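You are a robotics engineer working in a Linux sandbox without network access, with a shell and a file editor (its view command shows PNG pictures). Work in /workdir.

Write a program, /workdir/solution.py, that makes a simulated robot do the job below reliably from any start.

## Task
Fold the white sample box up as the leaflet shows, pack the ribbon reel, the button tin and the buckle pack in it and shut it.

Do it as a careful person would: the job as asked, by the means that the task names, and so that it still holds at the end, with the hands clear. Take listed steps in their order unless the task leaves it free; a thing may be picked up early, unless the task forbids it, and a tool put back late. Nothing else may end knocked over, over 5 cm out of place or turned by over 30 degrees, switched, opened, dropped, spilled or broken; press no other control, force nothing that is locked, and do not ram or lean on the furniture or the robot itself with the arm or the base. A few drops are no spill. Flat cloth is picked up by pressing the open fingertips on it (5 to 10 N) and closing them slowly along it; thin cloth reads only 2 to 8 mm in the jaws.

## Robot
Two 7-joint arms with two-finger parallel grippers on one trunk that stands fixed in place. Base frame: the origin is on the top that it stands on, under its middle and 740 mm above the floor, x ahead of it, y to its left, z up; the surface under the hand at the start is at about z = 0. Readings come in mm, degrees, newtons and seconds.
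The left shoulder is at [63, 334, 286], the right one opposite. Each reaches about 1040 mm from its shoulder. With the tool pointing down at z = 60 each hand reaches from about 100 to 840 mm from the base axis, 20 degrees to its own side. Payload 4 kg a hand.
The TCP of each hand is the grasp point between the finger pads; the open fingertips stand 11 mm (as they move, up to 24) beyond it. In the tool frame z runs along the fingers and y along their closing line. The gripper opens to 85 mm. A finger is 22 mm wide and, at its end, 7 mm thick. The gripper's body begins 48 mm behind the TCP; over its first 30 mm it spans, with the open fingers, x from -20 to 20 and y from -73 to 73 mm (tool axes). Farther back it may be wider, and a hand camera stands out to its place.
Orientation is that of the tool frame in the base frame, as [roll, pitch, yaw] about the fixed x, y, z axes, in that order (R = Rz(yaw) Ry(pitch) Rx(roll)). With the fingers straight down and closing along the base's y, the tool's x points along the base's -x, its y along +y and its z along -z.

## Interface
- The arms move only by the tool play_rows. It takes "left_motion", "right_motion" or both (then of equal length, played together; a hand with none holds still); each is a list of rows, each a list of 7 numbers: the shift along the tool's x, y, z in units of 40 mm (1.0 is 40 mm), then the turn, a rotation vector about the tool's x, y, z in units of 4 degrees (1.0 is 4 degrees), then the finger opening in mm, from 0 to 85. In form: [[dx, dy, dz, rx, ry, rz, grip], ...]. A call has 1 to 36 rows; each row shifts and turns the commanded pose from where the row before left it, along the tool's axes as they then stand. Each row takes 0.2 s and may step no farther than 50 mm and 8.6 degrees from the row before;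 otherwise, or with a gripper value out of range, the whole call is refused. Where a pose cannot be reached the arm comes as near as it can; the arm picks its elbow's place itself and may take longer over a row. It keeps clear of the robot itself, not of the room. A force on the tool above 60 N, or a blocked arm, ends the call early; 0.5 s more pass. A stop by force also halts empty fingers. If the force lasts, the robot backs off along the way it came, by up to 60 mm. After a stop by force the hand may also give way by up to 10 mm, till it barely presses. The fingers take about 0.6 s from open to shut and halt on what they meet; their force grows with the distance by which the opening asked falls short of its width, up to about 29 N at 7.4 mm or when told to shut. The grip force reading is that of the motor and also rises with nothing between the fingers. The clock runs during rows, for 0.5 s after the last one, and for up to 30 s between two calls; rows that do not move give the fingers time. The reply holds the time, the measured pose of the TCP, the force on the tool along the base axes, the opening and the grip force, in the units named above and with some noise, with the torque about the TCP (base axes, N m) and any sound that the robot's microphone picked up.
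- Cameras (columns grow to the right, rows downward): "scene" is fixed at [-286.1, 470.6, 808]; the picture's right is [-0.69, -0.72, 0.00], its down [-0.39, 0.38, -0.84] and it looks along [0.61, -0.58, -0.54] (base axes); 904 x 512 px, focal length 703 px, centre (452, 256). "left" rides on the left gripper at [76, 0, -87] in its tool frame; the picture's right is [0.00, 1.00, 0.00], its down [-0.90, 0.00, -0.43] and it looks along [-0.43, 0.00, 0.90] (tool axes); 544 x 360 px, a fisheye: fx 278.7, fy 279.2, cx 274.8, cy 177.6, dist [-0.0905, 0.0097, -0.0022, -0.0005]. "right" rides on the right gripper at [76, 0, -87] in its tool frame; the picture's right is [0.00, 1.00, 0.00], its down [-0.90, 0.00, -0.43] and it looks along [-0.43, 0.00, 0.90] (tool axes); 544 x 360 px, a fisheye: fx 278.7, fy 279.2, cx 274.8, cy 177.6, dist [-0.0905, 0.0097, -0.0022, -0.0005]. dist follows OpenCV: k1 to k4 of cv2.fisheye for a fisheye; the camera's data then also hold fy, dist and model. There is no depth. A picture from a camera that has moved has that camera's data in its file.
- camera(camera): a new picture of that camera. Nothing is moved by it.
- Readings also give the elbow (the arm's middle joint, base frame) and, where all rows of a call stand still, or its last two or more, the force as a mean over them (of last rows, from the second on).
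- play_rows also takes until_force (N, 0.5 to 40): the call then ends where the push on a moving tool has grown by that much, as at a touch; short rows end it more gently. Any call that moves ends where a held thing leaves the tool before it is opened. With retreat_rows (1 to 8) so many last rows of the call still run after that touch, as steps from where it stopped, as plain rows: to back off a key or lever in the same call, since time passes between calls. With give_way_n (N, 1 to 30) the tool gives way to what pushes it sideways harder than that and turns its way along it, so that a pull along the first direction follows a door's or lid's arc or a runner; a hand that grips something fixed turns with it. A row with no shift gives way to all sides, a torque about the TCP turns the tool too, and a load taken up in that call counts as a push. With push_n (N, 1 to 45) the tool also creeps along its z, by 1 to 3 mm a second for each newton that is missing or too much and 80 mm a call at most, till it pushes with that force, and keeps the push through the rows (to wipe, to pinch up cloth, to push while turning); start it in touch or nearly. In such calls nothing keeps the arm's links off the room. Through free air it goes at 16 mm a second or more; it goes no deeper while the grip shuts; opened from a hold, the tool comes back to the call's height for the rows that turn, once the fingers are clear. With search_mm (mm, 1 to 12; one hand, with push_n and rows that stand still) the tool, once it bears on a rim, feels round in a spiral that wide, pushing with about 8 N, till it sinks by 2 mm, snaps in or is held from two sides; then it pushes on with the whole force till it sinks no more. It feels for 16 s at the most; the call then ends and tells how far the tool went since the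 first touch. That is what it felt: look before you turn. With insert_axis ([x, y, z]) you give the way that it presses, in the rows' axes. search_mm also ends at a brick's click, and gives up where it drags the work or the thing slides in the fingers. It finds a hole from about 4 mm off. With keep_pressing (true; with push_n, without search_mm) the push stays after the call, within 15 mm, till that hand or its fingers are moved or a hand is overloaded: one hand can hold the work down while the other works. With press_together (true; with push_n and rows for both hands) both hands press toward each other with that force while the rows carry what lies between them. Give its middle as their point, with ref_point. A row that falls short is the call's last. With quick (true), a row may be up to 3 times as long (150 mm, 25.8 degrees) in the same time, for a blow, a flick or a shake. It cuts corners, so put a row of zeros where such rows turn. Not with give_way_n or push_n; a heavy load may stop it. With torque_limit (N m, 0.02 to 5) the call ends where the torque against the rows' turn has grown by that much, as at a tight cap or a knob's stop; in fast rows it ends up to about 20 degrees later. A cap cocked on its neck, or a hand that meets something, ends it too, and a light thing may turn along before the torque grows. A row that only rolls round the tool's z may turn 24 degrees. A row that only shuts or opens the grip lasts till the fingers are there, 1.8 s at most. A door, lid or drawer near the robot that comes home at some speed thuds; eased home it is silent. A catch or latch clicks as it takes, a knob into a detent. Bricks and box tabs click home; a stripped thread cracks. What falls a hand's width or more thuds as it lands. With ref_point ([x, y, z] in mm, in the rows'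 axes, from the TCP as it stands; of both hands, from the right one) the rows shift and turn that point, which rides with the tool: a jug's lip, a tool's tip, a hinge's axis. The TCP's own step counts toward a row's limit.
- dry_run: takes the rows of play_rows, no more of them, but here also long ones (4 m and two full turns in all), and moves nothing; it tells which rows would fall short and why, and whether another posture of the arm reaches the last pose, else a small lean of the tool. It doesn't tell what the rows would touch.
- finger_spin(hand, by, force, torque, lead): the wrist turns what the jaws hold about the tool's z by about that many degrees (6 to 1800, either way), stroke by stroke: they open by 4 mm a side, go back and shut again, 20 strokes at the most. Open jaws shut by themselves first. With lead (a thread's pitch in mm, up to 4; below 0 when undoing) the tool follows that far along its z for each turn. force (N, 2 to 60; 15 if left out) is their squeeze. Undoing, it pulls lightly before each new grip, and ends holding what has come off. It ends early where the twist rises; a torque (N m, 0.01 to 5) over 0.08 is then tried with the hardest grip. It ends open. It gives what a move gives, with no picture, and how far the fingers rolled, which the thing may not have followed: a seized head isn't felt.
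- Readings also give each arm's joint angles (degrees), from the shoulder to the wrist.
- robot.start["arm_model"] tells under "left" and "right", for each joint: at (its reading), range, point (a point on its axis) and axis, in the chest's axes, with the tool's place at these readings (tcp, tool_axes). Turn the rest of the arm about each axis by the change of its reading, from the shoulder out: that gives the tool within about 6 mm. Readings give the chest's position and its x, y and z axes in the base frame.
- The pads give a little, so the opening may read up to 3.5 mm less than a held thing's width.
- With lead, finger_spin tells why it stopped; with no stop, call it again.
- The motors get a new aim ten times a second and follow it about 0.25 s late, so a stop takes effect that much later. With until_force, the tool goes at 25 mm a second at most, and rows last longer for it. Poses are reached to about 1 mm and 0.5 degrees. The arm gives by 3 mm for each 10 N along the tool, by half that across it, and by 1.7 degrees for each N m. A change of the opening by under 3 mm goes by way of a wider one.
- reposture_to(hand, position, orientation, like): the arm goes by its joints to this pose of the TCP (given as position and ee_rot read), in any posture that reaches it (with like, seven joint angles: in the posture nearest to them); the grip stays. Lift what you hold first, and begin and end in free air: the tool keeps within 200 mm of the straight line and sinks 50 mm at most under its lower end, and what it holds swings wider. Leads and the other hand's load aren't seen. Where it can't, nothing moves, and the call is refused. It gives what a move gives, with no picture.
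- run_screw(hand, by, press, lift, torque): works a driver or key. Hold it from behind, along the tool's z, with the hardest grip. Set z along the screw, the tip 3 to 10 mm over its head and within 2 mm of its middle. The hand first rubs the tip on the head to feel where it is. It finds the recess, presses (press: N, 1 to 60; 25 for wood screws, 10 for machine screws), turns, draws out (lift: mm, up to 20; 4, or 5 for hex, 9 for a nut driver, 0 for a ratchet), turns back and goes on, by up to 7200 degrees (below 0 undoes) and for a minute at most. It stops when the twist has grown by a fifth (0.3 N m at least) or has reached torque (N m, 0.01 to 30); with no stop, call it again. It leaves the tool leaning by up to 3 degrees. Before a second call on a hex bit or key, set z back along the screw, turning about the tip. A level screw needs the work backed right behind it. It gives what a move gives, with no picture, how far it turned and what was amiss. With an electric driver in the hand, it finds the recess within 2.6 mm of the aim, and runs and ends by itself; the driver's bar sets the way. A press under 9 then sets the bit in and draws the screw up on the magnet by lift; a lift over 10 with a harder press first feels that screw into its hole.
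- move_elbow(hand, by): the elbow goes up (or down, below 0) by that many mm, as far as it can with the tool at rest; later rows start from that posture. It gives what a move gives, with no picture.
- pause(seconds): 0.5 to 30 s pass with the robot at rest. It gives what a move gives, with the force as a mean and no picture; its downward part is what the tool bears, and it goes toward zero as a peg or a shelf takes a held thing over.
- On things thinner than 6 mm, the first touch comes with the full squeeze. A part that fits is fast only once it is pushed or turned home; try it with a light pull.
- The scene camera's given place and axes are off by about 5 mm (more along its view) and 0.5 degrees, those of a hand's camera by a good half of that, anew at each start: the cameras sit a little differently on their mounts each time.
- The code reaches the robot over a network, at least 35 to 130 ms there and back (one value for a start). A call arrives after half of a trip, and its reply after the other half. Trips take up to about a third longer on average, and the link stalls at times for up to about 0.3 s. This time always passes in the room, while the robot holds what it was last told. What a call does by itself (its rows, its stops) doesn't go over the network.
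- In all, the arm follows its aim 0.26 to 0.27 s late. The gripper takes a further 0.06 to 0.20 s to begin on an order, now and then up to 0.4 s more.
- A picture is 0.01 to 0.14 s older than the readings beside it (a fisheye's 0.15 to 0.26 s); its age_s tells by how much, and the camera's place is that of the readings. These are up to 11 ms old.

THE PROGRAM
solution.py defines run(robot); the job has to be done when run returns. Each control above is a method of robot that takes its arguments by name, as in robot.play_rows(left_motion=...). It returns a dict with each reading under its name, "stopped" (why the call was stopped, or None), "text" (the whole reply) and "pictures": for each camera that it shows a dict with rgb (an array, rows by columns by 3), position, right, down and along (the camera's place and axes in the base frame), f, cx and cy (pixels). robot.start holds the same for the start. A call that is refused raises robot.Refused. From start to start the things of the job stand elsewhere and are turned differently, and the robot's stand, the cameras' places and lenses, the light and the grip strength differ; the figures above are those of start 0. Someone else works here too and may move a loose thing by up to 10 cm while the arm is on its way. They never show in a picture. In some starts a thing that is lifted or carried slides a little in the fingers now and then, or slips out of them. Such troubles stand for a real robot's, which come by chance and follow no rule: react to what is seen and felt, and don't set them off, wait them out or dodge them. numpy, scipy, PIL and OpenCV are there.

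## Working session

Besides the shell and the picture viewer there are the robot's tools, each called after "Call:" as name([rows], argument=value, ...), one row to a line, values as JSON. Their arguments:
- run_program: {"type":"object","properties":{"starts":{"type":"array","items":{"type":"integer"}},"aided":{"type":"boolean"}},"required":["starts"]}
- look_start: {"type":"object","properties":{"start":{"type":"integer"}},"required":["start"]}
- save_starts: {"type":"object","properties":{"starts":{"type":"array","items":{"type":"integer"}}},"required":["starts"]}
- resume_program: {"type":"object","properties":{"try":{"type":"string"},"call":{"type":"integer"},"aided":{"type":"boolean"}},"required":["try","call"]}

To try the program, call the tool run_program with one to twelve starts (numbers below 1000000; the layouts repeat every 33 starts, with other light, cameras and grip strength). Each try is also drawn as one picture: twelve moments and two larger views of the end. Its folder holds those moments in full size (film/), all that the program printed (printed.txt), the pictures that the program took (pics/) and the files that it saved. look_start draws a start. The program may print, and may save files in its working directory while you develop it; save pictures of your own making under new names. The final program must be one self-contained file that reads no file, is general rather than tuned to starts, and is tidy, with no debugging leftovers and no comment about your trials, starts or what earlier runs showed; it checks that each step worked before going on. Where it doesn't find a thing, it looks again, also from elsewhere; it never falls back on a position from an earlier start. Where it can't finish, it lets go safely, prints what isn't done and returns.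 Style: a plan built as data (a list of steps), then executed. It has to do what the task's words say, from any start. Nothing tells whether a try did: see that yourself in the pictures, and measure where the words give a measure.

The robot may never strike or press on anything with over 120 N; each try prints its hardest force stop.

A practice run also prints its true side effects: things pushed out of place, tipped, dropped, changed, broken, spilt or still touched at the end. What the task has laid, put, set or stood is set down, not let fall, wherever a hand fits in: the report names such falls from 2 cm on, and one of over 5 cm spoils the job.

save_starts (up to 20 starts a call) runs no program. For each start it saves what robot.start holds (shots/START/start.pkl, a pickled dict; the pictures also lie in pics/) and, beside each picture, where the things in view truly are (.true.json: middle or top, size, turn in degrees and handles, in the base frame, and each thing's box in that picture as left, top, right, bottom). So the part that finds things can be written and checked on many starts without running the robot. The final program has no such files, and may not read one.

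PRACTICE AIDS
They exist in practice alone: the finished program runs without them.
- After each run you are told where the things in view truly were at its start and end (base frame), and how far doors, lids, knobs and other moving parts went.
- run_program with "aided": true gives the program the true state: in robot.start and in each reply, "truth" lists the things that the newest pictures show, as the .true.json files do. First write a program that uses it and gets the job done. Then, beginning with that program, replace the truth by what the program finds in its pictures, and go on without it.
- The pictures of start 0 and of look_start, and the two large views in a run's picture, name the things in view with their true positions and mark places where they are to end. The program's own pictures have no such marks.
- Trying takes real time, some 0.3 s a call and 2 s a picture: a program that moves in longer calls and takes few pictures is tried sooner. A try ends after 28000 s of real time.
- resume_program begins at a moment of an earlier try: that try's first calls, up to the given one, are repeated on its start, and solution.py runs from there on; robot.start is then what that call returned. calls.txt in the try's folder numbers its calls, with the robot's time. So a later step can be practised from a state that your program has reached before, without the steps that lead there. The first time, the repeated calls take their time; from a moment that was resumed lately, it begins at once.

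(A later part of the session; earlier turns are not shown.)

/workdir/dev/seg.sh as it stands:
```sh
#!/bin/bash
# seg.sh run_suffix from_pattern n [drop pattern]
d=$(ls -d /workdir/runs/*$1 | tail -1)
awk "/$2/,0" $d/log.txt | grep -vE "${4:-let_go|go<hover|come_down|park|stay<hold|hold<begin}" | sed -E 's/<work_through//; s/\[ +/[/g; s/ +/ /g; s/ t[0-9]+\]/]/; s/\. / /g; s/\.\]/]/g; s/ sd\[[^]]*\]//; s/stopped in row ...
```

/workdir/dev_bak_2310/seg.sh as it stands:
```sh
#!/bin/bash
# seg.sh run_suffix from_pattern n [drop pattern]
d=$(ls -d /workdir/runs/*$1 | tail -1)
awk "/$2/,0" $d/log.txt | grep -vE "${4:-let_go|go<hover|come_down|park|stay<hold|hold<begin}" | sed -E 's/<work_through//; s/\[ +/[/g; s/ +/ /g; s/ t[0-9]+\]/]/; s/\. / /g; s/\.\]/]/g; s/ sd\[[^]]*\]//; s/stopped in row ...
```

```bash
cd /workdir; cat dev/b_ways.py dev/e_plan.py
```

```text
# ---------------------------------------------------------------- ways to do a stroke

class Way:
    """One way to do a stroke: named runs of poses (p, R, gap) in the box frame, and what speaks against it."""

    def __init__(self, cost, hands=HANDS, pick=None, **runs):
        self.cost, self.hands, self.pick, self.runs = cost, hands, pick, runs
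        poses = [pose for run in runs.values() for pose in run[:-1:3] + run[-1:]]
        self.start = poses[0]
        self.P, self.R, gaps = (np.array(column) for column in zip(*poses))
        self.centres = hand_centres(self.P, self.R, gaps)


class Finger:
    """The part of a hand that pushes toward a side: the pad of one finger, or the narrow side of the shut fingers."""

    def __init__(self, toward, roll, back=0, gap=0, side=0, foremost=False):
        self.gap = float(gap)
        self.R = turn(toward * side) @ turn(np.cross(toward, Z) * back) @ downward(bearing(toward) + roll)
        ahead = toward @ self.R
        if roll % 180:
            edge = [(x, (1 if foremost else -1) * np.sign(ahead[1]) * gap / 2, tip_length(gap)) for x in (-11, 11)]
        else:
            edge = [(11 * np.sign(ahead[0]), y, tip_length(gap)) for y in (-7, 7)]
        edge = np.array(edge) @ self.R.T
        self.reach = edge.mean(0)
        self.reach[2] = edge[:, 2].min()

    def at(self, point):
        return point - self.reach, self.R, self.gap


def clear_of(ways, card, margin=4, skip=0):
    """The ways whose hand, but for its first balls, keeps off these points."""
    tree = cKDTree(card)
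    return [w for w in ways if (tree.query(w.centres[:, skip:])[0] - HAND_RADII[skip:]).min() > margin]


def swung(outward, angle):
    return cos(angle) * outward + sin(angle) * Z


def on_panel(crease, outward, angle, radius):
    """A point on the back of a panel that is bent up by angle."""
    return crease + radius * swung(outward, angle) + CARD / 2 * swung(outward, angle - 90)


def hold_ways(points, leans=(0, 12, 24, 36)):
    """Ways to press on the card with the shut fingers."""
    ways = []
    for lean in leans:
        for toward in np.arange(0, 360, 30) if lean else [0]:
            for roll in np.arange(0, 360, 45):
                R = downward(toward + roll, lean * heading(toward))
                back = lowest_tip(R, 0) * Z - R[:, 2] * vec(24, 24, 0)
                ways += [Way(lean / 20, down=[(p + back - h * R[:, 2], R, 0.0) for h in (40, 0)]) for p in points]
    return ways


def lift_runs(finger, crease, outward, width, arc):
    """Down beside a flat panel's edge, against it, and up with it; arc lists angles and how far to press in at each."""
    foot = crease * vec(1, 1, 0) + width * outward
    return dict(near=[finger.at(foot + 12 * outward + 25 * Z), finger.at(foot + 7 * outward + 4 * Z)],
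                lift=[finger.at(crease + (width - by) * swung(outward, a) - CARD / 2 * Z) for a, by in [(0, 0), *arc]])


def fold_ways(name, places, up_to):
    """Ways to lift a flat panel by its edge, to get under it where it has sprung back to, and to bend it over."""
    _, middle, outward, outline = PANELS[name]
    width = ((outline - middle[:2]) @ outward[:2]).max()
    ways = []
    for shift, roll in product(places, (90, -90)):
        crease = middle + CARD / 2 * Z + shift * np.cross(Z, outward)
        wide, narrow = Finger(-outward, roll, 4.5, 60), Finger(-outward, roll, 10, 36)
        off, *beside = [wide.at(crease + (width + by) * swung(outward, a)) for a, by in ((52, 14), (28, 10), (2, 8))]
        under = [wide.at(crease + (width * cos(a) - 1) * outward + max(width * sin(a) - 15, 1.5) * Z) for a in (22, 33, 46, 60, 80)]
        over = [narrow.at(on_panel(crease, outward, a, width - 11)) for a in np.r_[95:up_to - 4:10, up_to]]
        away = over[-2::-2] + [(over[0][0] + 30 * Z + 10 * outward, *over[0][1:])]
        ways.append(Way(0, **lift_runs(wide, crease, outward, width, [(13, 0.7), (26, 1.3), (39, 2), (52, 2)]),
                        off=[off], beside=beside, under=under, over=over, away=away))
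    return ways


def ear_ways(name, up_to):
    """Ways to sweep an ear of a standing side round to the inside."""
    side, _, end, _ = PANELS[name]
    outward = PANELS[side][2]
    hinge = (HALF_W - 0.7) * outward + EAR_Y * end
    angles = np.r_[-60:148:15, up_to, 123, 98, 80, 65]
    heights = np.r_[np.interp(angles[:-4], (0, 60, 110, 148), (12, 14, 28, 17)), 12, 10, 8, 7]
    ways = []
    for yaw in np.arange(0, 360, 45):
        R = downward(yaw)
        corners = np.array([(x, y, 0) for x in (-11, 11) for y in (-9, 9)]) @ R.T
        sweep = []
        for a, height, radius in zip(angles, heights, np.interp(angles, (60, 105), (45, 38))):
            lengthwise, ahead = cos(a) * end - sin(a) * outward, -cos(a) * outward - sin(a) * end
            point = hinge + radius * lengthwise - (CARD / 2 + (corners @ ahead).max()) * ahead
            sweep.append((point + (height + 24) * Z, R, 0.0))
        near = [(sweep[0][0] + 8 * outward - 10 * end + h * Z, R, 0.0) for h in (50, 0)]
        ways.append(Way(0, near=near, sweep=sweep[:-4], away=sweep[-4:] + [(sweep[-1][0] + 60 * Z, R, 0.0)]))
    return ways


def front_run(x, roll, points, foremost=True):
    """Poses in which a pad is at points (y, z, lean back, gap) before or behind the front wall."""
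    return [Finger(Y, roll, back, gap, foremost=foremost).at(vec(x, y, z)) for y, z, back, gap in points]


def curl_ways():
    """Ways to lift the front wall by its far edge, to stand it up against the ears and to bend its top over them.
    The finger bears close to the top crease, so that this one gives before the inner one does."""
    ways = []
    for x, roll in product((0, -20, 20), (90, -90)):
        def run(back, gap, *points):
            return front_run(x, roll, [(y, z, back, gap) for y, z in points], False)
        ways.append(Way(
            abs(x) / 20, above=run(4.5, 60, (-209, 100)),
            **lift_runs(Finger(Y, roll, 4.5, 60), vec(x, -HALF_D, CARD / 2), -Y, -HALF_D - INNER_END,
                        [(6, 0.6), (12, 1.2), (19, 1.9), (25, 2.5), (31, 3), (37, 3.5), (44, 2), (50, 0)]),
            down=run(4.5, 60, (-184, 57), (-209, 46), (-209, 130)),
            curl=run(10, 0, (-225, 100), (-215, 6), (-194, 6), (-188, 23), (-179, 40), (-167, 56), (-154, 68), (-138, 73),
                     (-118, 74), (-100, 73), (-86, 72), (-77, 68), (-71, 62), (-67, 55), (-67, 48)),
            away=run(10, 0, (-67, 62), (-74, 93), (-108, 115), (-150, 130))))
    return ways


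def lock_ways():
    """Ways to roll the inner wall down between the fingers, to pinch it home by its very edge and to press its
    tabs in.  The runs that lead to the pinch start from a wall that is curled, that has sprung open again, or that stands."""
    ways = []
    for x, roll in product((0, -20, 20), (90, -90)):
        def run(*points, foremost=True):
            return front_run(x, roll, points, foremost)
        ways.append(Way(
            abs(x) / 20,
            curled=run((-150, 115, 10, 50), (-135, 80, 10, 50), (-112, 84, 12, 50), (-94, 87, 15, 50), (-72, 86, 20, 50),
                       (-58, 78, 20, 50), (-49, 68, 20, 50), (-45, 56, 20, 50), (-46, 46, 18, 46), (-49, 36, 14, 42),
                       (-51, 24, 9, 39)),
            sprung=run((-140, 90, 25, 46), (-128, 40, 25, 46), (-108, 44, 25, 46), (-90, 46, 22, 46), (-88, 44, 8, 42),
                       (-88, 32, 0, 36), (-88, 20, 0, 36), foremost=False),
            standing=run((-53, 80, 0, 36), (-53, 20, 0, 36)),
            down=run((-53, 13, 4, 36), (-53, 2, 2, 36)),
            pinch=run(*[(gap - 89.5, 3, 2, gap) for gap in (30, 24, 18, 12)], (-84, 3, 2, 0)),
            top=[front_run(at, roll, [(-79, 64, 0, 0)])[0] for at in (x, -45, 45)]))
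    return ways


BACK_CREASE, LID_HINGE = vec(0, HALF_D, CARD / 2), vec(0, HALF_D, CARD / 2 + WALL)
LID_LENGTH, LID_TOP = FLAP_Y - LID_Y, WALL + CARD


def swing_ways():
    """Ways to take the lid by its flap and to swing it up.  The pull keeps the lid's own crease straight, and
    the hand tilts along so that the flap keeps its bend."""
    ways = []
    for x, yaw, side, most in product((0, -40, 40), (0, 180), (0, -20, 20), (42, 32, 22)):
        def arc(angles, gap, by=np.zeros(3)):
            tilts = turn(np.outer(np.minimum(angles, most), X))
            return [(BACK_CREASE + x * X + (WALL + LID_LENGTH + 1.5) * swung(Y, a) + by + 16 * tilt[:, 2] - 24 * R[:, 2], R, float(gap))
                    for a, tilt, R in zip(angles, tilts, tilts @ downward(yaw, side * X))]
        ways.append(Way(abs(side) / 20 + (42 - most) / 7, near=arc([0], 60, vec(0, 5, 130)) + arc([0], 60, 5 * Y), grip=arc([0], 0),
                        swing=arc(np.linspace(7, 66, 10), 0), away=arc((55, 45), 0) + arc([45] * 5, 60) + arc([45], 60, 50 * Z)))
    return ways


def push_ways(shutting):
    """Ways to get behind the open lid and to stand the back wall up, then to leave again or to push the lid over.
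    That wall has to stand before the lid bends, so the hand leans back, raises the lid clear of its own body and
    goes round the hinge.  It eases off before it goes up to the lid again, or its friction would lift the box."""
    ways = []
    for x, side, lean in product((0, -45, 45), (0, -15, 15, -30, 30), (40, 30)):
        def finger(angle):
            return Finger(-Y, 180, np.interp(angle, (10, 50, 100, 140), (10, lean, lean, 22)), side=side)

        def behind(angle, by=-2 * Y):
            end = BACK_CREASE + x * X + (WALL + LID_LENGTH + CARD / 2) * swung(Y, angle)
            return finger(angle).at(end + 25 * unit(finger(angle).R[:, 2] * vec(0, 1, 1)) + by)

        def on_lid(*points, share=1.0):
            return [finger(a).at(on_panel(BACK_CREASE + x * X + WALL * swung(Y, min(share * a, 90)), Y, a, r)) for a, r in points]

        def on_wall(*points):
            return [finger(90).at(on_panel(BACK_CREASE + x * X, Y, a, r)) for a, r in points]
        level, first = 90 - lean, 18 if shutting else 10
        up = [behind(a) for a in np.linspace(first, level - 3, 6)]
        up += on_lid((level + 10, 138), (level + 21, 125), (level + 29, 70), (level + 29, 25), share=0.75)
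        up += on_wall((48, 64), (32, 56), (32, 42), (50, 42), (70, 42), (90, 42))
        runs = dict(near=[behind(first, vec(0, 25, h)) for h in (110, 0)], up=up)
        if shutting:
            runs.update(over=on_wall((68, 42), (68, 75)) + on_lid((92, 25), (100, 35), (110, 42), (120, 48), (130, 55), (138, 62), (145, 68)),
                        lower=on_lid((152, 70)), tuck=on_lid((158, 70), (163, 70), (168, 70)),
                        home=on_lid((174, 70), (180, 70)), front=on_lid((180, 130)))
        else:
            runs.update(away=up[-2:0:-1] + runs["near"][::-1])
        ways.append(Way((abs(side) + 40 - lean) / 20, **runs))
    return ways


def guide_ways():
    """Ways to hold the box by the top of its front wall, and then to set the fingers' side just beyond that
    wall's inner edge, where it leads the flap in as a shoehorn would."""
    ways = []
    for x, (roll, back), side in product((0, -35, 35), ((180, 25), (180, 35), (0, 35)), (0, -20, 20)):
        def edge(*points):
            return [Finger(Y, roll, lean, side=side).at(vec(x, y, z)) for y, z, lean in points]
        R = Finger(Y, roll, back, side=side).R
        hold = vec(x, -80.5, WALL + CARD / 2 + lowest_tip(R, 0)) - R[:, 2] * vec(24, 24, 0)
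        ways.append(Way((back - 25 + abs(side)) / 20 + (roll == 0), down=[(hold - h * R[:, 2], R, 0.0) for h in (40, 0)],
                        ready=[(hold + by, R, 0.0) for by in (vec(0, -2, 14), vec(0, -32, 27))] + edge((-125, 80, 8)),
                        guide=edge((-108, 86, 8), (-92, 80, 8), (-82, 72, 8), (-74, 66, 8), (-66, 64, 8)),
                        yielding=edge((-69, 64, 12), (-72, 64, 16), (-125, 80, 8))))
    return ways


def grip_way(middle, yaw, lean, gap, cost=0.0, **options):
    """Down round a low thing whose underside is at middle; the tool leans about its closing line."""
    R = downward(yaw, lean * heading(yaw))
    p = middle + 16 * Z
    p = p + R[:, 2] * (middle[2] + 3 + lowest_tip(R, gap - 16) - p[2]) / R[2, 2]
    return Way(cost, down=[(p + 70 * Z, R, float(gap)), (p, R, float(gap))], **options)


def wall_ways(angles):
    """Ways to take the box by a standing wall."""
    ways = []
    for name in ("left side", "right side", "front"):
        _, middle, outward, _ = PANELS[name]
        lengthwise = np.cross(Z, outward)
        for shift, roll, lean in product((0, -45, 45), (0, 180), (0, -25, 25)) if angles.get(name, 0) > 70 else ():
            R = downward(bearing(lengthwise) + roll, lean * lengthwise)
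            p = middle - 3.4 * outward * (name == "front") + shift * lengthwise + 28 * Z - 24 * R[:, 2]
            ways.append(Way(abs(lean) / 25 + abs(shift) / 90, down=[(p + 55 * Z, R, 30.0), (p, R, 30.0)]))
    return ways


# ---------------------------------------------------------------- the plan

class Step:
    """What is done to which part, the ways for the working hand and for the one that holds the box down,
    the creases' angles on the way, the angles afterwards and those that the card may spring back to."""

    def __init__(self, stage, action, name, ways=(), holds=(), through=(), result=(), states=()):
        self.stage, self.action, self.name = stage, action, name
        self.ways, self.holds, self.through, self.result, self.states = ways, holds, through, dict(result), states
        self.swept, self.troubles, self.begun = np.zeros((0, 3)), 0, False

    def __str__(self):
        return f"{self.action.replace('_', ' ')}: {self.name}"


def raised(angles, variants=({},)):
    """The card that stands off the table in any of some variants of the creases' angles."""
    card = np.vstack([card_points({**angles, **variant}) for variant in variants])
    return card[card[:, 2] > 8]


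def make_plan():
    """The steps in order.  Those of one stage may be taken in any order.  The flap is bent less than the
    other panels, as it is its spring against the front wall that keeps the lid shut."""
    def holds(*points):
        return hold_ways([vec(x, y, CARD) for x, y in points])

    def bending(name, *angles):
        return [{name: a} for a in angles]

    def square(*names):
        return dict.fromkeys(names, 90)

    floor = holds((0, 0), (0, 50), (0, -50), (-45, 0), (45, 0))
    rear = holds((0, 50), (-40, 50), (40, 50))
    fore = holds(*product((0, -45, 45), (-35, -10)))
    lid = holds((0, 220), (0, 170), (0, 265), (-45, 220), (45, 220))
    ears = [name for name in PANELS if "ear" in name]
    rolling = [dict(front=a, top=15, inner=10) for a in (0, 25, 50, 80)]
    curl_states = [dict(front=a, top=a + 3) for a in (0, 8, 17, 28, 39, 50)]
    front_states = bending("front", 0, 8, 16, 24, 32, 41, 50, 60) + [square("front", "top", "inner")]
    lid_states = [dict(back=b, lid=l) for b in range(0, 89, 8) for l in range(-8, max(b, 32) + 9, 8)]
    open_states = [state for state in lid_states if state["back"] <= 56]
    plan = [
        *(Step(1, "fold", f"{s} side", fold_ways(f"{s} side", (0, -40, 40), 161), floor,
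               bending(f"{s} side", 30, 60, 90, 115, 140, 165), {f"{s} side": 92, f"{s} front ear": -42, f"{s} back ear": -42})
          for s in HANDS),
        *(Step(2, "tuck_in", ear, ear_ways(ear, 157 if "back" in ear else 148), floor, bending(ear, -42, 0, 45, 90), {ear: 85})
          for ear in ears),
        Step(3, "curl", "front", curl_ways(), rear, rolling, dict(front=50, top=53, inner=0), curl_states),
        Step(4, "lock", "front", lock_ways(), rear, rolling,
             square("front", "top", "inner", "left side", "right side", "left front ear", "right front ear"), front_states),
        *(Step(5, "fold", f"{s} wing", fold_ways(f"{s} wing", (0, -25, 25), 170), lid,
               bending(f"{s} wing", 30, 60, 90, 115, 140, 165), {f"{s} wing": 96}) for s in HANDS),
        Step(5, "fold", "flap", fold_ways("flap", (0, -40, 40), 116), lid, bending("flap", 30, 60, 90, 115), {"flap": 66}),
        Step(6, "swing_up", "back", swing_ways(), fore, bending("back", 17, 34, 51, 68), dict(back=17, lid=0, flap=63), open_states),
        Step(7, "stand_up", "back", push_ways(False), fore, bending("back", 40, 65, 90), dict(back=38, lid=0), open_states),
        *(Step(8 + i, "pack", name, states=open_states) for i, name in enumerate(THINGS)),
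        Step(11, "shut", "lid", push_ways(True), guide_ways(),
             bending("back", 40, 65) + [dict(back=90, lid=a, flap=68) for a in (0, 20, 35, 52)],
             square("back", "lid", "flap", "left wing", "right wing", "left back ear", "right back ear"), lid_states),
    ]
    for step in plan:
        angles = {name: a for s in plan if s.stage <= step.stage and s is not step for name, a in s.result.items()}
        if step.through:
            states = np.array([card_points({**angles, **variant}, BORDERS) for variant in step.through])
            step.swept = states[(np.ptp(states, axis=0).max(1) > 5) & (states[..., 2] > 8)]
            if step.action != "shut":
                step.holds = clear_of(step.holds, raised(angles, step.through))
    return plan


# ---------------------------------------------------------------- choosing hands, ways and the box's place

def shortfall(value, wanted):
    """What it costs to have less room than wanted; with none at all it can't be done."""
    return np.where(value > 0, 4 * np.clip(1 - value / wanted, 0, 1) ** 2, np.inf)


def rate(hand, ways, pose, room, skip=0):
    """For a hand and the ways' frame at pose: (cost, way, balls of the arm) of those that can be done, best first."""
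    ways = [way for way in ways if hand in way.hands]
    if not ways:
        return []
    sizes = np.array([len(way.P) for way in ways])
    joints, elbow, _ = posture(hand, place(pose, np.vstack([w.P for w in ways])), spin(pose[2]) @ np.vstack([w.R for w in ways]))
    cost = vec(*[w.cost for w in ways]) + shortfall(np.minimum.reduceat(joints, sizes.cumsum() - sizes), 30)
    live = np.isfinite(cost)
    if not live.any():
        return []
    ways, elbow, sizes = [w for w, ok in zip(ways, live) if ok], elbow[live.repeat(sizes)], sizes[live]
    balls = arm_centres(hand, place(pose, np.vstack([w.centres for w in ways])), elbow)
    footing = np.where(balls[:, :2, 2] < 21, room.on_table(balls[:, :2]) + 5, np.inf).min(1)
    margins = np.minimum(room.clearance(balls, skip), footing) - 10
    cost = cost[live] + shortfall(np.minimum.reduceat(margins, sizes.cumsum() - sizes), 30)
    rated = zip(cost, ways, np.split(balls, sizes.cumsum()[:-1]))
    return sorted((entry for entry in rated if np.isfinite(entry[0])), key=lambda entry: entry[0])


def choose(step, pose, room, held=None, roughly=False):
    """The cheapest (cost, working hand, way, hold) for a step; held = (hand, hold) costs less, as it is there."""
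    best = (np.inf, None, None, None)
    if (room.look_up(room.space, place(pose, step.swept)) < 4).any():
        return best
    for hand in HANDS:
        strokes = rate(hand, step.ways, pose, room)[:4 if roughly else None]
        if not strokes or strokes[0][0] >= best[0]:
            continue
        if not step.holds:
            best = (strokes[0][0], hand, strokes[0][1], None)
            continue
        holds = rate(other(hand), step.holds[::len(step.holds) // 90 + 1 if roughly else 1], pose, room)
        if held and held[0] != hand and held[1] in step.holds:
            holds += [(-3, hold, balls) for _, hold, balls in rate(held[0], [held[1]], pose, room)]
        hold_costs, hold_balls = vec(*[h[0] for h in holds]), np.array([h[2][-1] for h in holds])
        for cost, way, balls in strokes:
            hopeful = np.flatnonzero(cost + hold_costs < best[0])
            for some in np.array_split(hopeful, len(hopeful) // 20 + 1):
                some = some[cost + hold_costs[some] < best[0]]
                if len(some):
                    total = cost + hold_costs[some] + shortfall(ball_gap(hold_balls[some], ARM_RADII, balls, ARM_RADII) - 25, 30)
                    if total.min() < best[0]:
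                        best = (total.min(), hand, way, holds[some[total.argmin()]][1])
    return best


def worth(steps, pose, room):
    """What is gained with the box at pose: by the next steps that can be done there, and a little by later ones."""
    gain, last_stage = 0.0, np.inf
    for step in steps:
        if step.stage > last_stage and gain == 0:
            break
        cost = choose(step, pose, room, roughly=True)[0]
        gain += max(GAIN - cost, 0) * (1 if step.stage <= last_stage else 0.3)
        if cost >= GAIN:
            last_stage = min(last_stage, step.stage)
    return gain


GAIN = 10.0
GRID_STEP, GRID_CELLS = vec(20, 20, 5), np.array([26, 26, 36])
BORNE = np.c_[np.vstack([oblong(150, 130), [(0, 150)]]), np.zeros(5)]


def slides(pose, angles, room, turning):
    """The poses that the box can be slid to, the effort of each and the index of the pose before it.
    On the way it may overhang the table's edge by more than where it is left."""
    cells = GRID_CELLS * (1, 1, turning)
    shape = 2 * cells + 1
    poses = pose + (np.indices(shape).reshape(3, -1).T - cells) * GRID_STEP
    start = len(poses) // 2
    card = np.vstack([np.unique(np.round(card_points(angles, BORDERS) / 3) * 3, axis=0), np.c_[oblong(70, 70), [10] * 4]])
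    support = room.on_table(place_each(poses, BORNE)).min(1)
    margin = support + 35
    for some in np.array_split(np.r_[start, np.flatnonzero(margin > 0)], 40):
        margin[some] = np.minimum(margin[some], room.card_clearance(poses[some], card))
    away = np.linalg.norm((poses - pose) / GRID_STEP, axis=1)
    free = margin > np.minimum(8, margin[start] - 3 + 2 * away)
    effort = 1 + 4 * np.clip(1 - np.minimum(margin, support) / 35, 0, 2) ** 2
    index = np.pad(np.where(free, np.arange(len(poses)), -1).reshape(shape), 1, constant_values=-1)
    graph = sparse.csr_matrix((len(poses), len(poses)))
    for move in list(product((-1, 0, 1), repeat=3))[:13]:
        a, b = index.ravel(), np.roll(index, move, (0, 1, 2)).ravel()
        a, b = a[(a >= 0) & (b >= 0)], b[(a >= 0) & (b >= 0)]
        graph += sparse.csr_matrix(((effort[a] + effort[b]) / 2 * np.linalg.norm(move), (a, b)), graph.shape)
    total, before = dijkstra(graph, directed=False, indices=start, return_predecessors=True)
    return poses, np.where((support > 8) | (away == 0), total, np.inf), before


def best_slide(steps, pose, angles, room, random):
    """The legs by which to slide the box to the best place for the next steps; or None, if it is best left.
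    With no wall to take it by, it is dragged just so far that one can be put up."""
    grips = wall_ways(angles)
    poses, effort, before = slides(pose, angles, room, bool(grips))
    within = np.flatnonzero(np.isfinite(effort))
    tree, values = cKDTree(poses[within] / GRID_STEP), {}

    def value(at, bother):
        gain = worth(steps, at, room) if grips else max(worth([step], at, room) for step in steps[:2])
        return gain - bother if gain > 0 else -np.inf

    def weigh(nodes):
        values.update({n: value(poses[n], 4 + effort[n] / 12 if grips else 1 + effort[n] / 3) for n in set(nodes) - set(values)})

    def best_nodes(count):
        return sorted(values, key=values.get, reverse=True)[:count]

    likely = 1 / (effort[within] + 10)
    for _ in range(4):
        weigh(random.choice(within, 300, p=likely / likely.sum()))
        if np.isfinite(max(values.values())):
            break
    for spread in (4, 3, 2, 1.5, 1):
        around = poses[best_nodes(5)].repeat(7, 0) / GRID_STEP
        weigh(within[tree.query(around + spread * random.normal(size=around.shape))[1]])
    staying = value(pose, 0)
    grips = grips or hold_ways([vec(x, y, CARD) for x, y in product((0, -40, 40), (70, 30, 0))], (0, 12))
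    for node in best_nodes(25):
        path = [node]
        while before[path[-1]] >= 0:
            path.append(before[path[-1]])
        path = poses[path[::-1]]
        path[1:-1] = (path[:-2] + 2 * path[1:-1] + path[2:]) / 4
        legs = values[node] > staying and cut_up(path, grips, angles, room)
        if legs:
            return legs
    return None


def cut_up(path, grips, angles, room):
    """Cuts a path of the box into legs (hand, grip, poses of the box), each as long as one grip lasts."""
    grips = clear_of(grips, card_points(angles), 3, 6)
    costs = {}
    for hand, grip in product(HANDS, grips):
        P, R = place_each(path, grip.P[-1:])[:, 0], spin(path[:, 2]) @ grip.R[-1]
        joints, elbow, _ = posture(hand, P, R)
        margin = room.clearance(arm_centres(hand, place_each(path, grip.centres[-1]), elbow)) - 10
        costs[hand, grip] = grip.cost + shortfall(joints - 8, 30) + shortfall(margin, 30)
    legs, at = [], 0
    while at < len(path) - 1:
        def gain(key):
            worst = np.maximum.accumulate(costs[key][at:])
            gains = np.arange(len(worst)) + 5 * (np.arange(len(worst)) == len(worst) - 1) - 2 * worst
            return gains[1:].max(), at + 1 + gains[1:].argmax()
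        key = max(costs, key=gain)
        value, end = gain(key)
        if not np.isfinite(value):
            return None
        legs.append((*key, path[at:end + 1]))
        at = end
    return legs


SLOTS = {"ribbon reel": vec(-44, -9, CARD), "button tin": vec(44, -9, CARD), "buckle pack": vec(0, 40, CARD)}


def carry_ways(name, thing, base, around, card, room):
    """Ways to set a thing down in the box, each with a way to pick it up, in its own frame, at the same lean.
    around are points of the base frame and card points of the box frame to keep clear of."""
    half = THINGS[name].max(0)
    round_ = len(THINGS[name]) > 4
    ways = []
    for hand, lean, across in product(HANDS, (0, -18, 18, -34, 34), (0,) if round_ else (0, 1)):
        gap = min(2 * half[across] + 24, 85)
        yaws = np.arange(0, 360, 15) if round_ else vec(90, 270) + 90 * across
        picks = [grip_way(base * Z, yaw, lean, gap, abs(lean) / 12 + 2.5 * across) for yaw in yaws]
        for cost, pick, _ in rate(hand, clear_of(picks, unplace(thing, around), 2), thing, room, 6)[:1]:
            ways += [grip_way(SLOTS[name], yaw, lean, 2 * half[across] + 10, cost + abs(sin(yaw)) * round_, hands=[hand], pick=pick)
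                     for yaw in (np.arange(0, 360, 45) if round_ else vec(0, 180) + 90 * across)]
    return clear_of(ways, card, 2)


def thing_points(name, pose, base):
    outline = THINGS[name]
    rim = np.vstack([along([*a, 0], [*b, 0], 6) for a, b in zip(outline, np.roll(outline, -1, 0))])
    return place(pose, np.vstack([rim + (base + h) * Z for h in (6, THING_HEIGHT)]))
```

```bash
cd /workdir; D='let_go|go<hover|stay<hold|hold<begin|reach<|<reach|raise_el|park|release|search|likeliest|fit@|come_down|travel'; W=190 dev/seg.sh 090_start113 "== shut" 30 "$D"; sed -n 305,336p dev/f_job.py; cat dev/z_dev.py
```

```text
== shut: lid at call 691, box [4.3 161.9 -82.1]
 [707] move<begin R[-0.8 326.1 174.1] F[-0.4 -0.7 0.7] g0 H20 | 
 [708] move<shut R[-2.1 162.3 56 ] F[-0.3 -4 -3 ] g0 H-1 STOP row 28 (left hand): the force on the tool passed its limit at 60 N (the readings are from after the | back=10 rbe=88 lid=26 box[
!! shut: Trouble the right hand was stopped on its way
== shut: lid at call 716, box [-90.3 142.4 -84.6]
 [731] move<begin R[-0.7 325.7 174.3] F[-0.3 0 1 ] g0 H20 | 
 [732] move<shut R[-1 112.3 59.3] F[0.3 3 0.7] g0 H20 | back=81 lbe=89 lid=32
 [733] shut R[0.8 49.8 111 ] F[-1.4 0.3 1.1] g0 H21 | back=90 rbe=90 lid=53
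 [734] move<shut L[-36.1 -137.9 94.4] F[-0.3 -0.4 1 ] g0 | 
 [735] move<shut R[-0 44.8 104.7] F[1 0.1 0.2] g0 | lid=59
 [736] move<shut L[-35 -80.7 85.8] F[-1 -2.3 0.1] g0 | flap=103
 [737] shut R[-0.5 42.2 100.2] F[0.3 3.7 6.1] g0 | lid=63 flap=112
 [738] move<shut L[-35.1 -84.1 85.7] F[0.3 -2.6 -0.1] g0 | flap=110
 [739] shut R[-0.8 39.7 94.6] F[-1 2.4 9.8] g0 | lid=69 flap=117
 [740] move<shut L[-35.5 -90.2 84.6] F[0.1 -1.5 -1 ] g0 | lid=71 flap=112
 [741] shut R[-0.6 38.1 89.8] F[1.1 2.3 12.7] g0 | lid=76 flap=115
 [742] move<shut L[-34.7 -139.1 102.3] F[-0.2 -1.3 0.6] g0 | lid=83 flap=95
 [743] shut R[1 36 78.7] F[-0.1 1.1 3.3] g0 | lid=91 flap=89
 [744] shut R[1 36.4 78.3] F[0.7 0.8 1.4] g0 touch | 
 [745] pause<shut L[-34.9 -138.7 102.2] F[0.1 0 -0.1] g0 R[0.9 36 78.3] F[0.3 0.6 1.4] g0 | 
 [746] shut R[1 36.6 117.8] F[-0.4 -0.1 -0.6] g0 | back=88 lid=94 flap=86
 [748] move<shut R[-0.4 -24.3 112.9] F[-0.1 0 0.2] g0 | 
 [749] touch<shut R[-0.2 -25.3 75.8] F[0.6 -1.3 1.8] g0 touch | 
 [750] shut R[0.4 -24.8 125.4] F[0.2 -0.2 -0.2] g0 | 
            if not 0.8 < arms.close(hand) < 16:
                raise Trouble("the wall is not in the fingers")
            fading = np.clip(1 - np.arange(len(path)) / min(4, len(path) - 1), 0, 1)
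            path = path + fading[:, None] * (self.box - path[0])
            for part in np.array_split(path[1:], len(path) // 12 + 1):
                poses = [(*posed(pose, grip.runs["down"])[1][:2], 0) for pose in part]
                stopped = arms.play(hand, poses)
                p, R = arms.pose(hand)
                yaw = part[-1, 2] + wrap(bearing((R @ grip.R[-1].T)[:, 0]) - part[-1, 2])
                self.sight.expect_box(p * vec(1, 1, 0) - spin(yaw) @ grip.P[-1] * vec(1, 1, 0) + yaw * Z, 5)
                if stopped or np.linalg.norm(arms.force(hand)[:2]) > 10:
                    raise Trouble("the box catches on something")
            arms.set_gap(hand, 30)
            arms.shift(hand, 60 * Z)
            self.locate(6)

    def drag(self, hand, grip, path):
        """Moves the flat blank by pressing on it; it follows the finger by about three quarters."""
        self.come_down(hand, grip)
        self.arms.stay(hand, 3, push=-22 * Z)
        for move in np.diff(path, axis=0):
            self.arms.shift(hand, move / 0.77, step=10, push=-22 * Z)
        self.let_go()
        self.sight.expect_box(self.box + path[-1] - path[0], 10)
        self.find_box()

    def next_step(self, todo):
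        """The easiest of the steps that are due; where none is easy, the box is slid to a better place."""
        for step in todo:
            if step.action == "pack" and not step.ways:
                self.plan_packing(step, todo)
        for _ in range(4):


# ================================================================ development glue
import pickle, base64, traceback, sys
np.set_printoptions(precision=1, suppress=True, linewidth=220)
SHORT = {"front wall": "front", "wall top": "top", "inner wall": "inner", "back wall": "back", "lid flap": "flap",
         "left lid wing": "left wing", "right lid wing": "right wing", "": "box"}
LOG, LOOKS, DEV = open("log.txt", "w"), [], {}
def log(*a): print(*a, file=LOG, flush=True)
def abbr(n): return ''.join(w[0] for w in n.split()) if ' ' in n else n


class Spy:
    def __init__(self, robot, count=0):
        self.r, self.count, self.T, self.Refused, self.start, self.told, self.pics = robot, count, {}, robot.Refused, robot.start, {}, []
        self.keep(robot.start)

    def keep(self, reply):
        self.seen = set()
        for t in reply.get("truth") or []:
            n = t["name"].replace("white sample box", "").strip()
            self.T[SHORT.get(n, n)] = t
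            self.seen.add(SHORT.get(n, n))

    def true_box(self):
        b = self.T.get("box")
        return vec(*b["centre"][:2], b["yaw"]) if b else None

    def __getattr__(self, name):
        def call(**k):
            reply = getattr(self.r, name)(**k)
            self.count += 1
            self.keep(reply)
            if name == "dry_run":
                if "short" in reply["text"] or not DEV.get("dry"): log("  DRY", reply["text"][:200]); DEV["dry"] = 1
                return reply
            if name == "camera":
                self.pics.append(self.count)
                return reply
            job = DEV["job"]; f = sys._getframe(1); names = []
            while f and len(names) < 3:
                if f.f_code.co_name not in ("play", "shift", "wrapped", "call"): names.append(f.f_code.co_name)
                f = f.f_back
            s = f"  [{self.count} t{reply['clock']:.0f}] {'<'.join(names[:2])}"
            for hand in HANDS:
                if hand + "_motion" in k or name == "pause" and not (job.held and job.held[0] == hand):
                    F = vec(*reply.get(hand + "_mean force", reply[hand + "_contact_force"]))
                    s += f" {hand[0].upper()}{unplace(job.box, vec(*reply[hand + '_position']))} F{F @ spin(job.box[2])} g{reply[hand + '_finger_gap']:.0f}"
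            off = [round(np.linalg.norm(posture(h, vec(*reply[h + '_position'])[None], Rotation.from_euler('xyz', reply[h + '_ee_rot'], degrees=True).as_matrix()[None])[1][0] - reply[h + '_elbow'])) for h in HANDS]
            if max(off) > 60 or name == "move_elbow": s += f" E{off[0]}/{off[1]}"
            for h in HANDS:
                if h + "_motion" in k or k.get("hand") == h:
                    q = vec(*reply[h + "_joint angles"])
                    if q[1] < 3 or abs(q[2]) > 45 or DEV.get("joints"): s += f" J{np.round(q).astype(int)}"
            if job.held: s += f" H{reply[job.held[0] + '_contact_force'][2]:.0f}"
            if reply.get("heard"): s += f" HEARD {reply['heard']}"
            if reply.get("stopped"): s += " touch" if "as was asked" in reply["stopped"] else " STOP " + reply["stopped"][:110]
            m = re.search(r"\(row[^)]*short[^)]*\)", reply["text"]) or re.search(r".{0,50}(short|could not|can't).{0,50}", reply["text"])
            if m: s += " TEXT " + m[0][:90]; DEV["short"] = DEV.get("short", 0) + 1
            if "would meet" in reply["text"]:
                keep, job.arms.reply = job.arms.reply, reply
                a, b = (job.arms.centres(h)[0] for h in HANDS); job.arms.reply = keep
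                G = cdist(a, b) - ARM_RADII - ARM_RADII[:, None]; s += f" BALLS {G.min():.0f} {np.unravel_index(G.argmin(), G.shape)}".replace("np.int64", "")
                s += " elbow off " + str([round(np.linalg.norm(posture(h, *(x[None] for x in (vec(*reply[h + '_position']), Rotation.from_euler('xyz', reply[h + '_ee_rot'], degrees=True).as_matrix())))[1][0] - reply[h + '_elbow'])) for h in HANDS])
            ch = {n: t["now"] for n, t in self.T.items() if "now" in t and abs(t["now"] - self.told.get(n, 0)) > 1.5}
            self.told.update(ch)
            s += " | " + " ".join(f"{abbr(n)}={a:.0f}" for n, a in ch.items())
            if "box" in self.seen:
                b = self.true_box()
                if np.abs(b - self.told.get("_", 0)).max() > 2.5: s += f" box{b}"; self.told["_"] = b
                if self.T["box"]["tilt"] > 1: s += f" tilt{self.T['box']['tilt']}"
            log(s)
            return reply
        return call


def wrap_method(cls, name, before=None, after=None):
    plain = getattr(cls, name)
    def wrapped(self, *a, **k):
        token = before(self, *a, **k) if before else None
        try:
            out = plain(self, *a, **k)
        except (Trouble, Moved) as e:
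            if not getattr(e, "told", 0): e.told = 1; log(f"!! {name}: {type(e).__name__} {e}"); DEV["troubles"].append(f"{DEV['spy'].count}:{DEV.get('step')}:{str(e)[:40] or 'moved'}")
            raise
        if after: after(self, out, token, *a, **k)
        return out
    setattr(cls, name, wrapped)


def before_fit(sight, views):
    spy = DEV["spy"]
    LOOKS.append(dict(count=spy.count, calls=[v.call for v in views], cams=[v.camera for v in views], balls=[v.balls for v in views], state=sight.state.copy(), spread=sight.spread.copy(),
                      green=dict(sight.table_green), T=dict(spy.T), seen=set(spy.seen), step=DEV.get("step")))
    return sight.box
def after_fit(sight, out, old, views):
    spy = DEV["spy"]; b = spy.true_box(); s = f"  fit@{spy.count} share {out[0]:.2f} n{out[1]} moved{sight.box - old} sd{np.sqrt(np.diag(sight.spread)[:3])}"
    if b is not None and "box" in spy.seen:
        e = sight.box - b; e[2] = wrap(e[2]); s += f" ERR{e}"; DEV["err"].append(np.hypot(*e[:2]))
        s += " " + " ".join(f"{abbr(n)}:{a:.0f}/{spy.T[n]['now']:.0f}" for n, a in sight.angles.items() if n in spy.seen and abs(a - spy.T[n]["now"]) > 6)
    log(s)
wrap_method(Sight, "fit", before_fit, after_fit)
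wrap_method(Sight, "favours", None, lambda s, out, t, *a: log(f"  favours {out:.2f}"))
wrap_method(Sight, "search", lambda s, *a: s.box, lambda s, out, t, *a: log(f"  search moved {s.box - t}"))
def after_likely(s, out, t, views, cands):
    if cands: log("  likeliest", out, "true", {n: round(DEV["spy"].T[n]["now"]) for n in cands[0] if n in DEV["spy"].T})
wrap_method(Sight, "likeliest", None, after_likely)
def after_thing(s, out, t, views, name, *a):
    T = DEV["spy"].T.get(name)
    log(f"  find {name}@{DEV['spy'].count} {out[0]} score {out[1]:.2f}", T and f"true {T['centre']} yaw {T['yaw']} tilt {T['tilt']}")
wrap_method(Sight, "find_thing", None, after_thing)
def after_view(v, out, t, camera, data, balls): v.call, v.balls = DEV["spy"].count, balls
wrap_method(View, "__init__", None, after_view)
def before_step(job, step):
    DEV["step"] = abbr(step.name) + step.action[:2]; log(f"== {step} at call {DEV['spy'].count}, box {job.box}")
for action in ("fold", "tuck_in", "curl", "lock", "swing_up", "stand_up", "shut", "pack"): wrap_method(Job, action, before_step)
def before_slide(job, legs):
    DEV["step"] = "slide"; DEV["slides"] += 1; log("== slide", *[f"{h} {g.P[-1]} {p[0]}->{p[-1]} ({len(p)})" for h, g, p in legs])
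wrap_method(Job, "slide", before_slide)
def save_state(job, todo):
    spy = DEV["spy"]
    state = dict(count=spy.count, T=spy.T, clock=job.arms.reply['clock'], sight={k: v for k, v in job.sight.__dict__.items() if k != 'room'}, room=DEV["room"], angles=job.angles, loose=job.loose, packed=job.packed,
                 placed=job.placed, held=job.held and job.held[0], gap=job.arms.gap, todo=[str(s) for s in todo])
    pickle.dump(state, open(f"state{spy.count:04d}.pkl", "wb")); pickle.dump(LOOKS, open("looks.pkl", "wb"))
    if DEV.get("until") and DEV["until"](job, todo): raise SystemExit
wrap_method(Job, "next_step", save_state)
def keep_room(room, *a): DEV["room"] = a
wrap_method(Room, "__init__", keep_room)
final_run, plain_init, plain_survey, plain_plan = run, Job.__init__, Job.survey, make_plan


def run(robot):
    global make_plan
    def misfit(t):
        T, now = pickle.loads(base64.b64decode(STATE[t]))["T"], Spy(robot).T
        return abs(t - robot.start["clock"]) / 10 + np.mean([np.linalg.norm(np.subtract(T[n]["centre"], now[n]["centre"])) for n in now if n in T and "centre" in T[n]] or [0])
    state = pickle.loads(base64.b64decode(STATE[min(STATE, key=misfit)])) if STATE and robot.start["clock"] > 1 else None
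    spy = Spy(robot, state["count"] if state else 0)
    DEV.update(spy=spy, troubles=[], err=[0], slides=0)
    def init(job, robot):
        plain_init(job, robot); DEV["job"] = job
        if state:
            spy.T = {**state["T"], **spy.T}
            job.sight.__dict__.update(state["sight"]); job.room = job.sight.room = Room(*state["room"]); job.arms.gap = state["gap"]
            job.angles, job.loose, job.packed, job.placed = (state[k] for k in ("angles", "loose", "packed", "placed"))
            job.held = state["held"] and (state["held"], None)
            job.survey = lambda: None
    Job.__init__ = init
    if state: make_plan = lambda: [s for s in plain_plan() if str(s) in state["todo"] or s.action == "stand_up" and "pack: ribbon reel" in state["todo"] and state["angles"].get("back", 0) < 25]
    try:
        final_run(spy)
    except SystemExit:
        pass
    except Exception:
        log(traceback.format_exc()); print(traceback.format_exc()[-500:])
    pickle.dump(LOOKS, open("looks.pkl", "wb"))
    print(f"calls {spy.count} t{DEV['job'].arms.reply['clock']:.0f} cpu{time.process_time():.0f} slides {DEV['slides']} maxerr {max(DEV['err']):.1f} short {DEV.get('short', 0)}", *DEV["troubles"][:8], sep="; ")
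```

```bash
cd /workdir; cat tmp/ctx.sh; cat dev/seg.sh; for r in runs/08[5-9]_* runs/090_*; do echo $r $(grep -c "" $r/log.txt) $(grep -i "trouble" $r/log.txt | cut -c1-110 | tr '\n' '|'); done 2>/dev/null | cut -c1-420
```

```text
#!/bin/bash
# ctx.sh run pattern before after [nth]
n=$(grep -nE "$2" /workdir/runs/$1/log.txt | sed -n "${5:-1}p" | cut -d: -f1)
sed -n "$((n-$3)),$((n+$4))p" /workdir/runs/$1/log.txt | sed -E 's/<work_through//; s/\[ +/[/g; s/ +/ /g; s/ t[0-9]+\]/]/; s/\. / /g; s/\.\]/]/g; s/ sd\[[^]]*\]//; s/ E[0-9]+\/[0-9]+//; s/stopped in row/row/' | cut -c1-${W:-200}; echo
#!/bin/bash
# seg.sh run_suffix from_pattern n [drop pattern]
d=$(ls -d /workdir/runs/*$1 | tail -1)
awk "/$2/,0" $d/log.txt | grep -vE "${4:-let_go|go<hover|come_down|park|stay<hold|hold<begin}" | sed -E 's/<work_through//; s/\[ +/[/g; s/ +/ /g; s/ t[0-9]+\]/]/; s/\. / /g; s/\.\]/]/g; s/ sd\[[^]]*\]//; s/stopped in row/row/; s/; the commanded pose.*one//' | cut -c1-${W:-170} | head -${3:-40}
runs/085_start75 689
runs/085_start76 685 !! pack: Trouble the buckle pack slipped from the fingers|
runs/085_start77 758 !! curl: Trouble the front has not stayed where it should|!! curl: Trouble the front wall's edge keeps slipping off the finger|!! curl: Trouble the front wall's edge keeps slipping off the finger|!! curl: Trouble the front wall's edge keeps slipping off the finger|!! curl: Trouble the front wall's edge keeps slipping off the finger|!! curl: Trouble the front wall's edge keeps slipping off the fin
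runs/085_start78 514 !! pack: Trouble the ribbon reel slipped from the fingers|
runs/085_start80 839 !! swing_up: Trouble the right hand would fall short|
runs/085_start82 664 !! pack: Trouble the button tin is not in the fingers|
runs/085_start83 505 !! lock: Trouble the front has not stayed where it should|!! lock: Trouble the front has not stayed where it should|!! lock: Trouble the front has not stayed where it should|!! lock: Trouble the front has not stayed where it should|!! lock: Trouble the inner wall does not go down|!! lock: Trouble the front has not stayed where it should|
runs/085_start86 528 !! fold: Trouble the left wing has not stayed where it should|
runs/085_start87 452
runs/085_start88 816 !! shut: Trouble the box is not to be seen as it should be|!! shut: Trouble the box is not to be seen as it should be|!! shut: Trouble the box is not to be seen as it should be|
runs/085_start93 495
runs/085_start97 722 !! lock: Trouble the tabs have not clicked in|
runs/086_start77 514
runs/086_start79 670
runs/086_start81 526
runs/086_start83 592 !! fold: Trouble the left side has not stayed where it should|!! pack: Trouble the right hand does not reach its pose|
runs/086_start84 656
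runs/086_start85 481
runs/086_start89 499
runs/086_start90 490
runs/086_start94 466
runs/086_start95 446 !! lock: Trouble the front has not stayed where it should|!! lock: Trouble the front has not stayed where it should|!! lock: Trouble the front has not stayed where it should|!! lock: Trouble the front has not stayed where it should|!! lock: Trouble the front has not stayed where it should|!! lock: Trouble the front has not stayed where it should|
runs/086_start96 541 !! pack: Trouble the fingers don't get round the ribbon reel|
runs/086_start98 567 !! lock: Trouble the tabs have not clicked in|
runs/087_start95 68
runs/088_start95 69
runs/089_start95 40
runs/090_start100 545 !! fold: Trouble the right wing has not stayed where it should|!! fold: Trouble the right wing has not stayed where it should|
runs/090_start101 539
runs/090_start102 503
runs/090_start108 741 !! pack: Trouble the right hand was stopped on its way|!! shut: Trouble the box is not to be seen as it should be|
runs/090_start109 609
runs/090_start113 811 !! swing_up: Trouble the right hand would fall short|!! shut: Trouble the right hand was stopped on its way|
runs/090_start116 513
runs/090_start121 626
runs/090_start128 489
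runs/090_start130 692 !! shut: Trouble the flap does not go in|
runs/090_start131 665 !! lock: Trouble the tabs have not clicked in|!! lock: Trouble the tabs have not clicked in|
runs/090_start99 541 !! pack: Trouble the buckle pack is not in the fingers|
```

```bash
cd /workdir; W=260 tmp/ctx.sh 090_start113 '== shut' 3 42; grep -n "708" runs/090_start113/calls.txt | head -3 | cut -c1-600; ls runs/090_start113 runs/090_start113/film
```

```text
 [689] set_gap<set_down R[3.7 39.8 47.6] F[0.1 0.2 0.2] g52 | 
 [690] set_down<pack R[3.4 39.1 138.3] F[0 0.2 -0.1] g52 | 
 find buckle pack@691 [45.9 169.4 0 ] score 0.89 true [47.0, 169.0, 12.0] yaw 0.0 tilt 0
== shut: lid at call 691, box [4.3 161.9 -82.1]
 [692] travel<park R[132.4 105.3 300 ] F[0 0.2 -0.6] g52 | 
 [693] travel<go L[0.2 -107.2 176.1] F[0.6 -0.3 0.2] g0 | 
 [694] raise_elbow<travel | 
 fit@697 share 0.59 n287 moved[1.1 1.4 0.1] ERR[0.4 1.3 0 ] 
 search moved [1.8 -0.4 0.5]
 fit@697 share 0.63 n303 moved[2.5 1.6 -0.2] ERR[3.6 1.1 0.2] 
 search moved [3 1 0.7]
 fit@697 share 0.63 n303 moved[1.2 0.6 -0.5] ERR[3.5 1.5 0.1] 
 [698] move<come_down L[-0.4 -107.1 114.2] F[1.2 0.2 0.5] g0 | 
 [699] move<reach L[-0.1 -90.4 91.9] F[0.7 -0.9 0.3] g0 | 
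 [700] touch<come_down L[0.1 -91.4 79.4] F[-0.6 0.2 0.3] g0 touch | 
 [701] stay<hold L[0.2 -91.3 79.1] F[-1.1 0.2 17.9] g0 H20 | 
 [702] travel<go R[0.4 326.5 234.1] F[-0.3 -0.5 0.5] g0 H20 | 
 fit@705 share 0.65 n192 moved[-0.9 2.4 -0 ] ERR[2.7 3.5 0.2] 
 search moved [-1.8 1 -0.3]
 fit@705 share 0.65 n192 moved[0.9 1.6 0.2] ERR[2.7 3.7 0.1] 
 search moved [-3.2 1.8 -0.3]
 fit@705 share 0.64 n192 moved[2.4 1.1 0.3] ERR[2.7 3.9 0.1] 
 [707] move<begin R[-0.8 326.1 174.1] F[-0.4 -0.7 0.7] g0 H20 | 
 [708] move<shut R[-2.1 162.3 56 ] F[-0.3 -4 -3 ] g0 H-1 STOP row 28 (left hand): the force on the tool passed its limit at 60 N (the readings are from after the | back=10 rbe=88 lid=26 box[-97 142 -81]
!! shut: Trouble the right hand was stopped on its way
 [709] release<start_afresh R[-1.7 165.9 111.8] F[0.2 -0.5 -0.3] g0 H-1 | back=13
 [710] let_go<release L[4.1 -96.6 118.2] F[0.1 0.2 0.6] g0 | 
 [711] let_go<release L[2.7 -114.9 120.2] F[0.3 -0.1 0 ] g0 | 
 [712] travel<park L[-43.3 -201.3 391.2] F[0.2 -0.4 0.1] g0 J[120 -2 -28 93 -1 89 47] | 
 [714] travel<park R[136.5 98.9 301.3] F[-0.1 -0.8 0.6] g0 | back=16 box[-104 138 -85]
 likeliest {'back': 56, 'lid': 24} true {'back': 16, 'lid': 27}
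 fit@716 share 0.19 n256 moved[-0.5 0.2 0.7] ERR[111.2 27.7 3.8] back:57/16
 search moved [-10.6 -10.1 -0 ]
 likeliest {'back': 40, 'lid': 40} true {'back': 16, 'lid': 27}
 fit@716 share 0.15 n276 moved[0.8 -0.1 0.3] ERR[101.8 17.3 3.4] back:41/16 lid:41/27
 search moved [-109 -24 -1]
 likeliest {'back': 32, 'lid': 8} true {'back': 16, 'lid': 27}
 fit@716 share 0.35 n280 moved[-2.1 1.2 0.8] ERR[0.6 4.6 2.9] back:31/16 lid:8/27
 likeliest {'back': 56, 'lid': 24} true {'back': 16, 'lid': 27}
 fit@716 share 0.19 n256 moved[-0.5 0.2 0.7] ERR[111.2 27.7 3.8] back:57/16
 search moved [-13.9 -9.1 1 ]
 likeliest {'back': 40, 'lid': 40} true {'back': 16, 'lid': 27}
 fit@716 share 0.14 n296 moved[-0.9 0.2 -0.9] ERR[96.9 18.5 3.3] back:40/16 lid:40/27
 search moved [-107 -26 2]
 likeliest {'back': 8, 'lid': 40} true {'back': 16, 'lid': 27}
 fit@716 share 0.36 n283 moved[-2.4 0.5 -1.2] ERR[2.3 2 3.9] back:7/16 lid:38/27

453:453 708.0 s play_rows
708:708 1108.8 s play_rows
runs/090_start113:
calls.txt
film
film.png
log.txt
looks.pkl
pics
printed.txt
solution.py
state0017.pkl
state0074.pkl
state0127.pkl
state0154.pkl
state0166.pkl
state0212.pkl
state0237.pkl
state0311.pkl
state0333.pkl
state0372.pkl
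state0422.pkl
state0547.pkl
state0577.pkl
state0602.pkl
state0616.pkl
state0641.pkl
state0666.pkl
state0691.pkl
state0716.pkl

runs/090_start113/film:
00_0s.png
01_131s.png
02_247s.png
03_438s.png
04_568s.png
05_716s.png
06_784s.png
07_882s.png
08_934s.png
09_1089s.png
10_1131s.png
11_1199s.png
```

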